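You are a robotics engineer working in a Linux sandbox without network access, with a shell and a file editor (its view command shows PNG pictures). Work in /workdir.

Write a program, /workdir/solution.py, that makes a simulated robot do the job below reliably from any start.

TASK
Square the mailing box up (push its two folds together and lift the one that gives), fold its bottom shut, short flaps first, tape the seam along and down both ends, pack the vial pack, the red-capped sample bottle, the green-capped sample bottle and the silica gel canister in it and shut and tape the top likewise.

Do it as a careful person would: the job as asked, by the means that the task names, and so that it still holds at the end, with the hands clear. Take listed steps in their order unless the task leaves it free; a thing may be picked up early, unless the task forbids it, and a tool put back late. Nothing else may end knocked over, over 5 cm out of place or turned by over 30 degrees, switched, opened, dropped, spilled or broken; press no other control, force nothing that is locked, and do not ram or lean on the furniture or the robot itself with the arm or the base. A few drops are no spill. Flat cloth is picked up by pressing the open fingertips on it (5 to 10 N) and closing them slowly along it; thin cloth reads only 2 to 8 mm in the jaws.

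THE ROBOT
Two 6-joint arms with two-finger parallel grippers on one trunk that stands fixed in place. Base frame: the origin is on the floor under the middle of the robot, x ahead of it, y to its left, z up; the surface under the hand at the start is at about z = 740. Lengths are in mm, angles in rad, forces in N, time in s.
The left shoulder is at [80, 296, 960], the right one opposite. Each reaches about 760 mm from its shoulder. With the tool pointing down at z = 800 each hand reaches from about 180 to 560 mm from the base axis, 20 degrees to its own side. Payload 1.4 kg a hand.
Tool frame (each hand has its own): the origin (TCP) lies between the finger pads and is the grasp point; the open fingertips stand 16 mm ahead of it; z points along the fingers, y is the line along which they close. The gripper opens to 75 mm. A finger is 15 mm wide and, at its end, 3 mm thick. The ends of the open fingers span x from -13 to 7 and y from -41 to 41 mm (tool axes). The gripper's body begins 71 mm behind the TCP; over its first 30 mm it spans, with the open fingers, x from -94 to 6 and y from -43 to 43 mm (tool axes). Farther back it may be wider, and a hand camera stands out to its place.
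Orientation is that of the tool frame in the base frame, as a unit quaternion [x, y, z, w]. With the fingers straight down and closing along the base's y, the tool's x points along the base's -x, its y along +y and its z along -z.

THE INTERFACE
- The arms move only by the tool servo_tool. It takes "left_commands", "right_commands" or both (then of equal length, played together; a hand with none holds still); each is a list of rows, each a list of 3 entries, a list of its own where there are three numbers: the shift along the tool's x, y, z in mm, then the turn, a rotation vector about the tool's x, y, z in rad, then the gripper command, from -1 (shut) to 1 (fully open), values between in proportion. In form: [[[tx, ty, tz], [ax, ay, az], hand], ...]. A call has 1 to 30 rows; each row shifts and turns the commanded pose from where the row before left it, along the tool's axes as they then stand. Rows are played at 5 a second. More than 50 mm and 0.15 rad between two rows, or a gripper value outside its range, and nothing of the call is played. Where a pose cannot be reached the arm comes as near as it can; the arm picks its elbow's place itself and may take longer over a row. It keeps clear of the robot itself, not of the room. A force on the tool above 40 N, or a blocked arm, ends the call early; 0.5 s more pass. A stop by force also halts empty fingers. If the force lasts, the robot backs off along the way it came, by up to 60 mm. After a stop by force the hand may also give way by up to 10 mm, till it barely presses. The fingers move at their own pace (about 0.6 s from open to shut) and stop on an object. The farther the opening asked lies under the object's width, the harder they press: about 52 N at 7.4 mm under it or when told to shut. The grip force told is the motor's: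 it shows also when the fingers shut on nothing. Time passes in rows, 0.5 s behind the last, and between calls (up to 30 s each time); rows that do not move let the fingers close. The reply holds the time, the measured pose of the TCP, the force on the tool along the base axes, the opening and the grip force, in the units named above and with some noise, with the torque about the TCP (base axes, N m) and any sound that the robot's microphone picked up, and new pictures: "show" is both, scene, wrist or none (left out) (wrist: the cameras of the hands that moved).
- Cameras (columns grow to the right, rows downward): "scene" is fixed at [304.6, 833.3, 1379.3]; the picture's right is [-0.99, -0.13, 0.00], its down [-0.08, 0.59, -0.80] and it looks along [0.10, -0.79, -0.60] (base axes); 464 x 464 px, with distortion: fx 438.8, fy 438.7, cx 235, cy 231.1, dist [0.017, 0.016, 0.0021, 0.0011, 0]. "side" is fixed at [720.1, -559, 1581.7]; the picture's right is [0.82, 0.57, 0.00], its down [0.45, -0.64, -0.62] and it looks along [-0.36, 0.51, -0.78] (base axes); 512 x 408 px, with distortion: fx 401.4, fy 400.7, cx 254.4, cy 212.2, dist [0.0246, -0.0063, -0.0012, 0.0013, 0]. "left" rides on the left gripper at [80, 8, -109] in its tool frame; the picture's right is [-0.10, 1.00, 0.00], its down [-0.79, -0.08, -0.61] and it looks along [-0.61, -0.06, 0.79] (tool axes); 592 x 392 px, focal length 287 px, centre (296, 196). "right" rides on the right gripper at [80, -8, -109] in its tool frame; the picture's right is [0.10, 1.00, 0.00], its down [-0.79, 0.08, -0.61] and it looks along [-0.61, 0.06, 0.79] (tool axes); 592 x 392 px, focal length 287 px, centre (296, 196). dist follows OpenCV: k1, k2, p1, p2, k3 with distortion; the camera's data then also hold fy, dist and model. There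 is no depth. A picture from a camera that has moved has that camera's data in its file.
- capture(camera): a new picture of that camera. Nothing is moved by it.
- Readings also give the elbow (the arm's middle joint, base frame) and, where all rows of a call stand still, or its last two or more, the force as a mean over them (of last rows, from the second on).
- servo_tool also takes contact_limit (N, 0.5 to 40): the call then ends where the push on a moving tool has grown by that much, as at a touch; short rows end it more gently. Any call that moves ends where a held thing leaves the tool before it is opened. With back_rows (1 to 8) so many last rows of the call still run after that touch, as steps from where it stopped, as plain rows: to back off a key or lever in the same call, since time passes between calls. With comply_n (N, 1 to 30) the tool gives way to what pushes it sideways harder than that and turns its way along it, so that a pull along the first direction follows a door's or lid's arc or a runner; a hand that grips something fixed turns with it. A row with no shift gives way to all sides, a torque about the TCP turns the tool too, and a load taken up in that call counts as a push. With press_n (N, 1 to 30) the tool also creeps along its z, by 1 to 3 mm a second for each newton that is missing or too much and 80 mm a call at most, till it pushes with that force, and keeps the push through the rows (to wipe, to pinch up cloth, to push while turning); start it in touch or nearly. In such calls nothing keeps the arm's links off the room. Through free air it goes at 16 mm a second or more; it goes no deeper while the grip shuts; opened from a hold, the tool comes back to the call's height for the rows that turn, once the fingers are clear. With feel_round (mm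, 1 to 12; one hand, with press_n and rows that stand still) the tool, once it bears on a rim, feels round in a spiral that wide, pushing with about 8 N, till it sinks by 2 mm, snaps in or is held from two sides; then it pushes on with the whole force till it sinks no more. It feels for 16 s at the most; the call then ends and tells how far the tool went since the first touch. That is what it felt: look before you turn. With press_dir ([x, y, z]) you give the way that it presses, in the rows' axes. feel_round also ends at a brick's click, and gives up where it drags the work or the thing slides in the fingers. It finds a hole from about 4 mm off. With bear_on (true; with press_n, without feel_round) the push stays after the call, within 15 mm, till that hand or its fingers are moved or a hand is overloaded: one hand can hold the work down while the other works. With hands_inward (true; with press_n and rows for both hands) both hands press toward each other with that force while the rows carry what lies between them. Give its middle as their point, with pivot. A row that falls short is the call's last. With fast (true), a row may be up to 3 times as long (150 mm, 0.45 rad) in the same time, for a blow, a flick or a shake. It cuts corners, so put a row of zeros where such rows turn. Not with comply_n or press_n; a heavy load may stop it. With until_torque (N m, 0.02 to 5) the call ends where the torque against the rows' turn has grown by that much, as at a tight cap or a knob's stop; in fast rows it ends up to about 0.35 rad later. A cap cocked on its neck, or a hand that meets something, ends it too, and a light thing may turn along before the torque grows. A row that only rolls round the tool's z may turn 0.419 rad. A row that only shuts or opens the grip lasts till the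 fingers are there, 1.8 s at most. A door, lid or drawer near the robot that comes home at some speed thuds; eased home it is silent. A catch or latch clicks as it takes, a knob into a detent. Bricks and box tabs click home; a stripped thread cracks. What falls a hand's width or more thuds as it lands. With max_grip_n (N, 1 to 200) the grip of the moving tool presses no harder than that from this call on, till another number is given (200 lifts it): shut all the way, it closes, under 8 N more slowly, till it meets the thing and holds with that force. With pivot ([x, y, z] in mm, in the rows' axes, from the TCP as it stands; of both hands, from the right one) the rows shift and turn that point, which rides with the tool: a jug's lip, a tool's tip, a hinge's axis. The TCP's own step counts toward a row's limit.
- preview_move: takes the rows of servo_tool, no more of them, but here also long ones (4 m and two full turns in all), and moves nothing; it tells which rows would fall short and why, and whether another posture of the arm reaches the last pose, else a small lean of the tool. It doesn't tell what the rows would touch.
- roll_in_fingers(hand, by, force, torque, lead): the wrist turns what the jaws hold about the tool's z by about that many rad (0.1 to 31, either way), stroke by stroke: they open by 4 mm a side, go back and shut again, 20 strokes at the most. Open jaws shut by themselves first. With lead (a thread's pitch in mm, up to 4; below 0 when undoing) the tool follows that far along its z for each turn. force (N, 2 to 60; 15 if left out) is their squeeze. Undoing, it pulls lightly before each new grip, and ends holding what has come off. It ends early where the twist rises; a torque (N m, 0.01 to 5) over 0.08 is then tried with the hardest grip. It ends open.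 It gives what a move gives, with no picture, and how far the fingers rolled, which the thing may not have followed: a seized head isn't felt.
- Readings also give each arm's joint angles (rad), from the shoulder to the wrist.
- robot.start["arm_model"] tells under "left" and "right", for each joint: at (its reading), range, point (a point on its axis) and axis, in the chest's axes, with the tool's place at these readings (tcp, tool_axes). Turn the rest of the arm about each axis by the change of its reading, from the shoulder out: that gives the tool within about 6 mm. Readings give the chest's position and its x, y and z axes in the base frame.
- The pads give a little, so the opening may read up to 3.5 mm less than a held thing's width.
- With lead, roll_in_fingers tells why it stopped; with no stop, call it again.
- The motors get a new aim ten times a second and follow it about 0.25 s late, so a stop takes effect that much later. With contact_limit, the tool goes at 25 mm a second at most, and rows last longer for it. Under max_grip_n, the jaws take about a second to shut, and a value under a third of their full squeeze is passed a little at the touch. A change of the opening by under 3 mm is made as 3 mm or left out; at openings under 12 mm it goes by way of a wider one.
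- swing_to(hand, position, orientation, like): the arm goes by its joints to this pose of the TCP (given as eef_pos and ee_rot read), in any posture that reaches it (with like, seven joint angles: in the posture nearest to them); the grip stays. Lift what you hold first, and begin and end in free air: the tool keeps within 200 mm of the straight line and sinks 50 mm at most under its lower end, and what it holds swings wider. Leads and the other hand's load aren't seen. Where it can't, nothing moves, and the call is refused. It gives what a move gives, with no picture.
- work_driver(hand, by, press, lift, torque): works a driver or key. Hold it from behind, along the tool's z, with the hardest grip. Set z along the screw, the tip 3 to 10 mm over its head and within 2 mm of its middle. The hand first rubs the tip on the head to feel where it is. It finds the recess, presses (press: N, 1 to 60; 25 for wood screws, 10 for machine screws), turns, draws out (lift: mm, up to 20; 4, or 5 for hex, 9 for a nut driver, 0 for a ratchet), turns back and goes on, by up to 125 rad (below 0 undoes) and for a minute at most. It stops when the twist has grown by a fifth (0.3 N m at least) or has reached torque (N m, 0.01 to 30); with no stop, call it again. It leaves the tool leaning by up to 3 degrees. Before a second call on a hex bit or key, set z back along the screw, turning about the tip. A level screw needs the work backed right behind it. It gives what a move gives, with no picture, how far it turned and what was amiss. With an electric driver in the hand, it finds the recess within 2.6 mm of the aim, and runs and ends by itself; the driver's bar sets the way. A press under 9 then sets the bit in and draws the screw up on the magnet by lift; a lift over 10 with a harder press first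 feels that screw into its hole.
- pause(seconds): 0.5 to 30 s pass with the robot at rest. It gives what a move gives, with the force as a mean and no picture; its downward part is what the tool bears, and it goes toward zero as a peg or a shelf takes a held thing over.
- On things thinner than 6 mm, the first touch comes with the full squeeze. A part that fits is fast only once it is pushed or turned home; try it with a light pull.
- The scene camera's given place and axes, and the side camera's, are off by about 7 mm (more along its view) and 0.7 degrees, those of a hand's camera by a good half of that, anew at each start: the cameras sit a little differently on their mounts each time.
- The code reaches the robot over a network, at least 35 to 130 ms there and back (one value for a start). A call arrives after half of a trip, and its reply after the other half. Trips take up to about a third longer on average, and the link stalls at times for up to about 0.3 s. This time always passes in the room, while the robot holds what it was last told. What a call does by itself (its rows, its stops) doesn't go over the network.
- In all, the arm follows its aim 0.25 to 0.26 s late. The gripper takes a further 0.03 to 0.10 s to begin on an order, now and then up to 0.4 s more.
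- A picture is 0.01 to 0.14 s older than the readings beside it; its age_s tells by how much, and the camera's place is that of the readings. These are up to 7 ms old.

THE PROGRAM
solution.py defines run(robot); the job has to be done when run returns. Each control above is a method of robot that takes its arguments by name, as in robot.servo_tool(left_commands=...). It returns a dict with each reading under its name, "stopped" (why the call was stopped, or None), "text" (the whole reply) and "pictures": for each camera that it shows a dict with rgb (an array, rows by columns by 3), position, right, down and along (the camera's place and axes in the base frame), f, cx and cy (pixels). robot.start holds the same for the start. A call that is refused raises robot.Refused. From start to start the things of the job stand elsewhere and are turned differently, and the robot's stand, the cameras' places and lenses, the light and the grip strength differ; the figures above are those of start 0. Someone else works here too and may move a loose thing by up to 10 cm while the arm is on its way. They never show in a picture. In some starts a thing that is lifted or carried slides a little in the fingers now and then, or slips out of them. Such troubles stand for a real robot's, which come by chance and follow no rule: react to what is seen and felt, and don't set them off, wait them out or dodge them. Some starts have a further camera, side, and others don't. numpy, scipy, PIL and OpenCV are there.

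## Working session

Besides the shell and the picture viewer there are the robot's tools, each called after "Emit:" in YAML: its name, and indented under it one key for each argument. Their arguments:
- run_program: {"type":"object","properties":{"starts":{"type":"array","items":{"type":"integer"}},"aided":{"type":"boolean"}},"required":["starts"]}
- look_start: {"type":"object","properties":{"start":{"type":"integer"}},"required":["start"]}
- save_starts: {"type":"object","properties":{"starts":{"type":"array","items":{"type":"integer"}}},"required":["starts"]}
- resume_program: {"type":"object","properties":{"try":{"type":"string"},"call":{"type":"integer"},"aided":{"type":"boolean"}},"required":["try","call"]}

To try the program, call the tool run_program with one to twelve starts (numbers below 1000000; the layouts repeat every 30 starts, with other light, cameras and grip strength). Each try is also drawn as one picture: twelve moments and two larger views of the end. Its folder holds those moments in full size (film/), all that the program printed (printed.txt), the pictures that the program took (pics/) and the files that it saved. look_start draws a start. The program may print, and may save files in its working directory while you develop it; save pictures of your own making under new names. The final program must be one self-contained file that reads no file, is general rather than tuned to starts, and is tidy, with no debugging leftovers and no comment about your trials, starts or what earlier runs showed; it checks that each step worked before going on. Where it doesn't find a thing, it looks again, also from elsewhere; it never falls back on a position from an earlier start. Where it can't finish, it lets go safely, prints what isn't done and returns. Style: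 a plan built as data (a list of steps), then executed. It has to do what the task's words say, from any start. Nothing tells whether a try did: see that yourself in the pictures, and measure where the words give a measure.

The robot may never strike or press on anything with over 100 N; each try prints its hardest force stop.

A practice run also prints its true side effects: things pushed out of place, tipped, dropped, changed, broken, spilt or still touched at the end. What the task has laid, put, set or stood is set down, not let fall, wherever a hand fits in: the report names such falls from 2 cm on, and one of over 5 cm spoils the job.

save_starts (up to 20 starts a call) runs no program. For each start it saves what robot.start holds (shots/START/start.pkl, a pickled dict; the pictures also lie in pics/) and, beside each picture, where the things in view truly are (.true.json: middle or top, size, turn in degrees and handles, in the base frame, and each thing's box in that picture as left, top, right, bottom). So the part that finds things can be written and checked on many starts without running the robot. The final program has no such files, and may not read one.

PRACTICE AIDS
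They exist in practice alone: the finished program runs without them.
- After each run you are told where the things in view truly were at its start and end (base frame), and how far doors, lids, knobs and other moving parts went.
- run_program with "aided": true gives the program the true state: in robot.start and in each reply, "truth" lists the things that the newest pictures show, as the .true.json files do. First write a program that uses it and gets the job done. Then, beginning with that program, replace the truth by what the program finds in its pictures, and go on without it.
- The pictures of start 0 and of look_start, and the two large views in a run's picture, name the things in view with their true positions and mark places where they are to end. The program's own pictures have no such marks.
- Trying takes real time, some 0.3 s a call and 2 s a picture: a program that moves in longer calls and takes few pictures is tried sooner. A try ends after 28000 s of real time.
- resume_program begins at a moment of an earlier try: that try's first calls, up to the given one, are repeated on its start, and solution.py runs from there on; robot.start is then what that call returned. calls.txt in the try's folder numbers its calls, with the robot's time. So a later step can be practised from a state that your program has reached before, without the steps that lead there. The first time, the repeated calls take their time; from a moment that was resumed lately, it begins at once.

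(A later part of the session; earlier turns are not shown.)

```bash
cd /workdir; cat lib.py; cat mk pic
```

```text
import numpy as np, json, cv2, pickle
from scipy.spatial.transform import Rotation as Rot
np.set_printoptions(precision=1,suppress=True,linewidth=200)
def rot(axis,a):
    x,y,z=axis; c,s=np.cos(a),np.sin(a); C=1-c
    return np.array([[c+x*x*C,x*y*C-z*s,x*z*C+y*s],[y*x*C+z*s,c+y*y*C,y*z*C-x*s],[z*x*C-y*s,z*y*C+x*s,c+z*z*C]])
def rx(d): return rot((1,0,0),np.radians(d))
def ry(d): return rot((0,1,0),np.radians(d))
def rz(d): return rot((0,0,1),np.radians(d))
def V(*a): return np.array(a,float)
def unit(v): v=np.asarray(v,float); return v/np.linalg.norm(v)
def rv(M): return Rot.from_matrix(M).as_rotvec()
def expm(v): return Rot.from_rotvec(v).as_matrix()
D=np.diag([-1.,1,-1])
def axes(z,x=None,y=None):
    z=unit(z)
    if x is not None: x=unit(x-z*np.dot(x,z)); y=np.cross(z,x)
    else: y=unit(y-z*np.dot(y,z)); x=np.cross(y,z)
    return np.c_[x,y,z]
Z=V(0,0,1)
def cross(a,b): return np.array([a[1]*b[2]-a[2]*b[1],a[2]*b[0]-a[0]*b[2],a[0]*b[1]-a[1]*b[0]])
class Arm:
    """q = azimuth, shoulder, elbow, wrist pitch, wrist yaw, roll"""
    K=np.array([80,80,80,10,10,10.]); LO=np.radians([-148,-88,2,-88,-88,-118]); HI=np.radians([148,118,175,88,88,118])
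    L1=264.; L2=np.hypot(245,60); BEND=np.arctan2(60,245)
    def __init__(s,base): s.base=base
    def fk(s,q,full=False):
        r=V(np.cos(q[0]),np.sin(q[0]),0); l=V(-r[1],r[0],0); way=lambda a:r*np.cos(a)-Z*np.sin(a)
        S=s.base+20*r; E=S+s.L1*way(q[1]-np.pi/2); a=q[1]+q[2]-np.pi/2; J=E+s.L2*way(a-s.BEND); f=way(a+q[3]); W=J+74*f
        x0=way(a+q[3]+np.pi/2); z=f*np.cos(q[4])+l*np.sin(q[4]); x=x0*np.cos(q[5])+cross(z,x0)*np.sin(q[5])
        p=W+166.3*z+44*x; R=np.array([x,cross(z,x),z]).T
        return (p,R,np.array([s.base,S,E,J,W,W]),np.array([Z,l,l,l,-x0,z])) if full else (p,R)
    def ik(s,p,R):
        x,z=R[:,0],R[:,2]; W=p-166.3*z-44*x-s.base; az=np.arctan2(W[1],W[0]); r=V(np.cos(az),np.sin(az),0); l=V(-r[1],r[0],0)
        ph=np.arctan2(-z[2],z@r); x0=-r*np.sin(ph)-Z*np.cos(ph); a,h=W@r-20-74*np.cos(ph),W[2]+74*np.sin(ph); d=np.hypot(a,h); over=d-s.L1-s.L2
        ac=lambda c:np.arccos(min(1,max(-1,c)))
        q2=np.arctan2(a,h)-ac((s.L1**2+d*d-s.L2**2)/(2*s.L1*d)); q3=ac((d*d-s.L1**2-s.L2**2)/(2*s.L1*s.L2))+s.BEND
        return V(az,q2,q3,ph-q2-q3+np.pi/2,np.arcsin(min(1,max(-1,z@l))),np.arctan2(cross(x0,x)@z,x0@x)),over
    def room(s,p,R):
        q,over=s.ik(p,R)
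        return min(np.degrees(min((q-s.LO).min(),(s.HI-q).min())),-over)
    def slack(s,p,R):
        q,over=s.ik(p,R); return np.r_[np.degrees(np.minimum(q-s.LO,s.HI-q)),-over]
    def fit(s,p,R,least=2.5):
        for _ in range(25):
            m=s.slack(p,R); i=int(np.argmin(m))
            if m[i]>=least-.05: break
            nudge=lambda v:(p+v[:3],expm(v[3:]*.02)@R)
            g=np.array([s.slack(*nudge(e*.01))[i]-m[i] for e in np.eye(6)])/.01
            v=g*(least-m[i])/(g@g+1e-6); p,R=nudge(v*min(1,15/np.linalg.norm(v)))
        return p,R
    def push(s,p,R,F,at=None,M=None):
        q,e=s.ik(p,R); pp,RR,P,A=s.fk(q,True)
        tau=np.cross(A,(p if at is None else at)-P)@F/1000+(0 if M is None else A@M)
        p2,R2=s.fk(q+tau/s.K)
        return p+p2-pp,R2@RR.T@R
class Bot:
    def q(s,h): return np.array(s.last[h+'_joint angles'])[[0,1,3,4,5,6]]
    def push(s,h,p,R,F,at=None): return s.arm[h].push(p,R,np.array(F,float),at)
    def save(s): s.log[0][0]['_base']=BASE; pickle.dump(s.log,open('log.pkl','wb'))
    def __init__(s,robot):
        s.arm={'left':Arm(V(60,300,959.8)),'right':Arm(V(60,-300,959.8))}
        s.r=robot; s.truth={}; s.cmd={}; s.g={}; s.log=[]; s.take(robot.start)
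        for h in('left','right'):
            s.cmd[h]=s.pose(h); s.g[h]=float(np.clip(s.last[h+'_width']/37.5-1,-1,1))
    def take(s,r):
        if 'left_eef_pos' in r: s.last=r
        s.log.append(({k:v for k,v in r.items() if k!='pictures'},dict(s.cmd),dict(s.g)))
        for l in r['text'].split('\n'):
            if not (getattr(s,'quiet',0) and l.startswith('heard')) and not l.startswith(('left_','right_','chest','time_s','taken','stops so far','left joints allow','right joints allow')): print('  TXT',l[:260])
        for t in r.get('truth') or []: s.truth[t['name'].replace('mailing box ','')]=t
        return r
    def pose(s,h): return np.array(s.last[h+'_eef_pos']),Rot.from_quat(s.last[h+'_ee_rot']).as_matrix()
    def F(s,h): return np.array(s.last[h+'_contact_force'])
    def rep(s,h,tag=''):
        p,R=s.pose(h); c=s.cmd[h]
        print(f"{tag} t{s.last['time_s']} {h[0]} p{p} dp{p-c[0]} dR{np.degrees(rv(R@c[1].T))} F{s.F(h)} w{s.last[h+'_width']} g{s.last[h+'_grip_force']}",s.last['stopped'] or '',s.last.get('sound',''))
    def swing(s,h,p,R,**k):
        r=s.r.swing_to(hand=h,position=list(map(float,p)),orientation=list(Rot.from_matrix(R).as_quat()),**k); s.cmd[h]=(np.array(p,float),R); s.take(r)
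    def cap(s,c):
        r=s.take(s.r.capture(camera=c)); return r['pictures'][c]
    def move(s,left=None,right=None,step=25,ang=0.12,hold=0,**k):
        """left/right: list of (p,R[,g]) waypoints, None entries keep"""
        W={h:w for h,w in(('left',left),('right',right)) if w is not None}
        W={h:([w] if isinstance(w,tuple) else w) for h,w in W.items()}
        n=max(len(w) for w in W.values()); P={h:[] for h in W}; cur={h:(*s.cmd[h],s.g[h]) for h in W}
        for i in range(n):
            nx={}; m=1
            for h,w in W.items():
                t=w[min(i,len(w)-1)]; c=cur[h]
                nx[h]=(c[0] if t[0] is None else np.array(t[0],float),c[1] if t[1] is None else t[1],t[2] if len(t)>2 else c[2])
                m=max(m,int(np.ceil(np.linalg.norm(nx[h][0]-c[0])/step-1e-6)),int(np.ceil(np.linalg.norm(rv(c[1].T@nx[h][1]))/ang-1e-6)))
            for h in W:
                c,t=cur[h],nx[h]; v=rv(c[1].T@t[1])
                P[h]+=[(c[0]+(t[0]-c[0])*j/m,c[1]@expm(v*j/m),t[2]) for j in range(1,m+1)]
            cur=nx
        for h in W: P[h]+=[P[h][-1]]*hold
        N=len(P[h])
        for h in W:
            Q=[(*s.arm[h].fit(p,R),g) for p,R,g in P[h]]
            dv=[(np.linalg.norm(a[0]-c[0]),np.degrees(np.linalg.norm(rv(a[1].T@c[1])))) for a,c in zip(Q,P[h])]
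            if np.max(dv)>2: print('FIT',h,np.max(dv,0),'end',np.array(dv[-1]))
            P[h]=Q
        for h in W:
            i=0
            while i<len(P[h]):
                a=P[h][i-1] if i else s.cmd[h]; c=P[h][i]; v=rv(a[1].T@c[1])
                if np.linalg.norm(v)>(.44 if k.get('fast') else .149) or np.linalg.norm(c[0]-a[0])>(149 if k.get('fast') else 49.5):
                    for o in W:
                        a=P[o][i-1] if i else s.cmd[o]; c=P[o][i]; P[o].insert(i,(*s.arm[o].fit((a[0]+c[0])/2,a[1]@expm(rv(a[1].T@c[1])/2),1.5),c[2]))
                    if len(P[h])>N+200: raise RuntimeError('path breaks')
                else: i+=1
        N=len(P[h])
        for a in range(0,N,30):
            kw={}
            for h in W:
                rows=[]; p0,R0=s.cmd[h]
                for p,R,g in P[h][a:a+30]:
                    rows.append([(R0.T@(p-p0)).tolist(),rv(R0.T@R).tolist(),float(g)]); p0,R0=p,R
                kw[h+'_commands']=rows; s.cmd[h]=(p0,R0); s.g[h]=g
            kk=dict(k)
            if a+30<N: kk.pop('show',None)
            r=s.take(s.r.servo_tool(**kw,**kk))
            if r['stopped'] or 'out of reach' in r['text']:
                print('STOPPED',r['stopped'])
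                for h in W: s.cmd[h]=s.pose(h)
                s.log[-1][1].update(s.cmd)
                break
        return r
    def jmove(s,step=40,**W):
        P={}
        for h,t in W.items():
            a=s.arm[h]; q0=a.ik(*s.cmd[h])[0]; q1=a.ik(t[0],t[1])[0]
            q1=a.ik(*a.fit(t[0],t[1]))[0]
            P[h]=[(*a.fk(q0+(q1-q0)*f),*t[2:]) for f in np.linspace(0,1,7)[1:-1]]+[t]
        return s.move(**P,step=step,ang=.145)
    def grip(s,h,g,**k): return s.move(**{h:(None,None,g)},hold=1,**k)
    def angles(s):
        return ' '.join(f"{''.join(w[0] for w in n.split())}={t['now']:.1f}" for n,t in s.truth.items() if 'now' in t)

def boxframe(b):
    t=b.truth['back wall']; l=b.truth['left wall']
    u=unit((np.array(t['centre'])-l['centre'])*[1,1,0]); w=np.cross([0,0,1],u); C=np.array(t['centre'])-85*u; C[2]=740
    return C,u,w
Z=V(0,0,1)

def run(robot):
    b=Bot(robot)
    if RESUME:
        for h in b.cmd: b.cmd[h]=tuple(map(np.array,RESUME[0][h])); b.g[h]=RESUME[1][h]
        b.truth.update(RESUME[2])
    try: main(b)
    finally: b.save()
RESUME=None; BASE=0

def tilted(u,w,t): return axes(-Z*np.cos(np.radians(t))+u*np.sin(np.radians(t)),x=-w)
def tip(p,R): return p-16*R[:,2]
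def short(n): return ''.join(w[0] for w in n.replace('mailing box ','').split())
def snap(b,tag,cams=('side',),hands=True):
    T={}
    for c in cams:
        b.cap(c); T.update({t['name']:t for t in b.log[-1][0].get('truth') or []})
    m=T.get('mailing box',{})
    print(tag,*(('L',b.pose('left')[0].round(),b.F('left').round(),'R',b.pose('right')[0].round(),b.F('right').round()) if hands else ()),' '.join(f"{short(n)}={t['now']:.0f}" for n,t in T.items() if 'now' in t and abs(t['now'])>2),m.get('centre'),m.get('yaw'),m.get('tilt'))
    return T
def wallang(T):
    for n in ('left wall','right wall','back wall'):
        t=T.get('mailing box '+n)
        if t: return t['now'] if n!='back wall' else 180-t['now']
def boxpose(b,cams=('side','scene')):
    T=snap(b,'pose',cams,False); g=lambda n:T.get('mailing box '+n if n else 'mailing box')
    c=lambda n:np.array(g(n)['centre'])
    if g('left wall') and g('right wall'): O=(c('left wall')+c('right wall'))/2; u=unit(c('right wall')-c('left wall'))
    else:
        O=(c('')+c('back wall'))/2; wl=g('left wall') or g('right wall'); u=unit(np.array(wl['centre'])-O)*(-1 if g('left wall') else 1)
    e3=np.array((g('back wall') or g('left wall') or g('right wall'))['axis'])
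    return O,axes(e3,x=u)
#!/usr/bin/env python3
# mk file [run call]
import sys,pickle,glob,py_compile
s=open('/workdir/lib.py').read()+open(sys.argv[1]).read()
if len(sys.argv)>2:
    d=glob.glob(f'/workdir/runs/{int(sys.argv[2]):03d}_*')[0]; n=int(sys.argv[3]); L=pickle.load(open(d+'/log.pkl','rb'))
    base=L[0][0].get('_base',0); T={}
    for e in L[:n-base+1]:
        for t in e[0].get('truth') or []: T[t['name'].replace('mailing box ','')]=t
    e=L[n-base]; print(d,e[0].get('time_s'),open(d+'/calls.txt').read().split('\n')[n-1])
    s+=f"\nRESUME={repr(({h:(c[0].tolist(),c[1].tolist()) for h,c in e[1].items()},{h:float(g) for h,g in e[2].items()},T))}\nBASE={n}\n"
open('/workdir/solution.py','w').write(s); py_compile.compile('/workdir/solution.py',doraise=True)
#!/usr/bin/env python3
# pic run cam cols scale [crop] [slice a:b]
import sys,glob,subprocess
d=glob.glob(f'/workdir/runs/{int(sys.argv[1]):03d}_*')[0]; fs=sorted(f for c in sys.argv[2].split(',') for f in glob.glob(d+f'/pics/*_{c}.png') if '/000_' not in f)
crop=sys.argv[5] if len(sys.argv)>5 and sys.argv[5]!='-' else ''
if len(sys.argv)>6: fs=eval(f'fs[{sys.argv[6]}]') if ':' in sys.argv[6] else [fs[int(i)] for i in sys.argv[6].split(',')]
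subprocess.run(['/workdir/mont.py','/workdir/tmp/m.png',sys.argv[3],sys.argv[4]]+[f+('@'+crop if crop else '') for f in fs]); print(len(fs))
```

```bash
cd /workdir; cat exp/sq.py exp/stand.py exp/flip.py exp/e23.py
```

```text
def square(b,top,verbose=True):
    C,u,w=boxframe(b)
    RL=tilted(u,w,30); RR=tilted(u,w,-12); out=lambda R:R[:,1]*np.sign(R[:,1]@u)
    rt=lambda p,R,g=75:tip(p,R)-out(R)*g/2
    b.move(left=(tip(C-225*u+40*Z,RL),RL,-1),right=(rt(C+225*u+40*Z,RR),RR,1),step=40)
    b.move(left=(tip(C-225*u-4*Z,RL),RL),right=(rt(C+225*u-4*Z,RR),RR),step=8)
    for F in (20,26,31):
        b.move(left=b.push('left',tip(C-208*u,RL),RL,F*u-3*Z),right=b.push('right',rt(C+202*u,RR),RR,-F*u-1*Z),step=12,hold=2)
        b.move(right=b.push('right',rt(C+201*u+28*Z,RR),RR,-F*u+1*Z),step=6,hold=2)
        if wallang(snap(b,f'F{F}'))>6: break
    H=C+35*u+3.5*Z
    def cradle(ph,F,lift=0):
        a=np.radians(ph); td=max(12,ph/2) if ph<90 else 90-ph/2; t=np.radians(td); R=tilted(u,w,-td)
        e=u*np.cos(a)+Z*np.sin(a); K=H+170*e+3.5*Z+u*(3.5*np.tan(np.pi/2-a/2) if td>=90-ph else 2)
        I=K-u*(75*np.sin(a+t)/np.sin(a) if td>=90-ph else 75/np.cos(t))
        return b.push('right',tip(I+out(R)*37.5,R)+lift*Z,R,F)
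    for ph,F in ((20,16),(30,10),(45,7),(60,5),(75,4)):
        b.move(left=b.push('left',tip(C-208*u,RL),RL,F*u-3*Z),right=cradle(ph,-F*u,5),step=10,hold=1)
        if verbose: snap(b,f'ph{ph} F{F}')
    b.move(right=cradle(92,-6*Z-2*u),step=10); snap(b,'cr')
    b.move(left=(tip(C-240*u+20*Z,RL),RL),step=10); b.move(left=(V(300,330,950),D))
    for ph in range(100,top+1,10):
        b.move(right=cradle(ph,-6*Z-1*u),step=10)
        if verbose or ph==top: snap(b,f'ph{ph}')
    b.move(right=[cradle(ph,-1*Z) for ph in range(top,99,-10)],step=10); snap(b,'back')
    p,R=b.cmd['right']; b.move(right=(p+25*u+40*Z,R),step=8); snap(b,'rel')
def stand(b,O,yaw0,c1,yaw1,over=5):
    h='left'; T=axes(rz(-32)@V(1,0,0),y=Z); t=V(-135.5+25,20,85)
    def at(th,f,extra=0,lift=0,back=0):
        B=rz(yaw0+(yaw1-yaw0)*f)@ry(th); a=np.radians(th); c=O[:2]+(np.array(c1)-O[:2])*f
        P=V(*c,740+135.5*np.sin(a)+87*np.cos(a)+lift); R=B@ry(extra)@T
        return P+B@t-back*R[:,2],R
    p,R=at(0,0,22,0,55); b.jmove(left=(V(300,260,1050),rz(-20)@ry(-20)@R,0)); b.jmove(left=(p+V(-10,0,70),R)); b.move(left=(p,R)); snap(b,"pre")
    b.move(left=at(0,0,22,5),step=10,hold=1); b.grip(h,-1); snap(b,'pinched')
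    b.move(left=[at(th,th/90,max(over,22-th/2),15) for th in (15,30,45,60,75,90)],step=15,ang=.1)
    b.move(left=at(90,1,over/2,-3),step=6,hold=1); snap(b,'down')
    b.grip(h,0); b.move(left=at(90,1,0,20,70),step=15); snap(b,'free')
SG={'left':-1,'right':1}
def sqpose(h,P,d,pitch,beta,xs,F=0,b=None):
    """fingertips on the end wall at P; the tool is pitched about d (90 = down, 0 = away from the robot) and leans beta inward"""
    w=-d if h=='left' else d; f=np.cross(d,Z); a=np.radians(pitch); e=f*np.cos(a)-Z*np.sin(a); be=np.radians(beta)
    R=axes(e*np.cos(be)+w*np.sin(be),x=xs*(w*np.cos(be)-e*np.sin(be)))
    p=P-123.5*w-R@V(7 if xs>0 else -13 if beta<90 else 0,0,16)
    return p,R,w
def prod(b,h,P,lean=32,F=0,up=0):
    r=unit((P-b.arm[h].base)*[1,1,0]); R=axes(r*np.sin(np.radians(lean))-Z*np.cos(np.radians(lean)),x=-r)
    return b.push(h,P+up*Z-R@V(0,0,16),R,-F*Z,P)+(-1,)
def slide(b,O,az,O1,az1,F=6,s=80):
    SG={'left':1,'right':-1}; at=lambda h,f,F,up=0:prod(b,h,O+(O1-O)*f+SG[h]*s*(rz(az+(az1-az)*f)@V(1,0,0)),32,F,up)
    b.jmove(**{h:at(h,0,0,50) for h in SG}); b.move(**{h:[at(h,0,0,5),at(h,0,F)] for h in SG},step=10,hold=1); snap(b,'on')
    b.move(**{h:[at(h,f,F) for f in np.linspace(0,1,5)] for h in SG},step=8,hold=2); snap(b,'moved')
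    b.move(**{h:[at(h,1,0),at(h,1,0,40)] for h in SG},step=12)
def tipover(b,O,az,c1,F=9,beta=55,g=.5):
    """O: middle of the closed top"""
    c0=O-93*Z; L=V(-25,0,38)
    def at(h,th,F=0,gap=0,lift=0):
        f=th/90; a=np.radians(th); c=c0+(c1-c0)*f; c[2]=740+94*np.cos(a)+87*np.sin(a)+lift; B=rz((az-90)*(1-f))@ry(th)
        p,R,w=sqpose(h,c+B@L,B[:,1],23+th,beta,-1); return b.push(h,p-gap*w,R,F*w,p+16*R[:,2])+(g,)
    H=('left','right')
    b.move(**{h:(at(h,0,0,60)[0]+110*Z,None,g) for h in H}); b.jmove(**{h:at(h,0,0,40) for h in H}); b.move(**{h:at(h,0,0,8) for h in H}); snap(b,'near')
    b.move(**{h:at(h,0,F) for h in H},step=8,hold=2); snap(b,'squeezed')
    b.move(**{h:at(h,0,F,0,25) for h in H},step=8,hold=1); snap(b,'lifted')
    for th in (15,30,45,60,75,90): b.move(**{h:at(h,th,F,0,25) for h in H},step=12,ang=.08); snap(b,f'th{th}')
    b.move(**{h:at(h,90,F,0,-3) for h in H},step=8,hold=1); snap(b,'down')
    b.move(**{h:at(h,90,0,30) for h in H},step=10); snap(b,'free')
def main(b):
    O,d=frame(hinges(b)); az=np.degrees(np.arctan2(d[1],d[0])); slide(b,O+2*Z,az,V(450,-20,929),76,F=5)
    O,d=frame(hinges(b)); tipover(b,O,np.degrees(np.arctan2(d[1],d[0])),V(410,-30,0),F=15,beta=58)
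    b.cap('scene')
```

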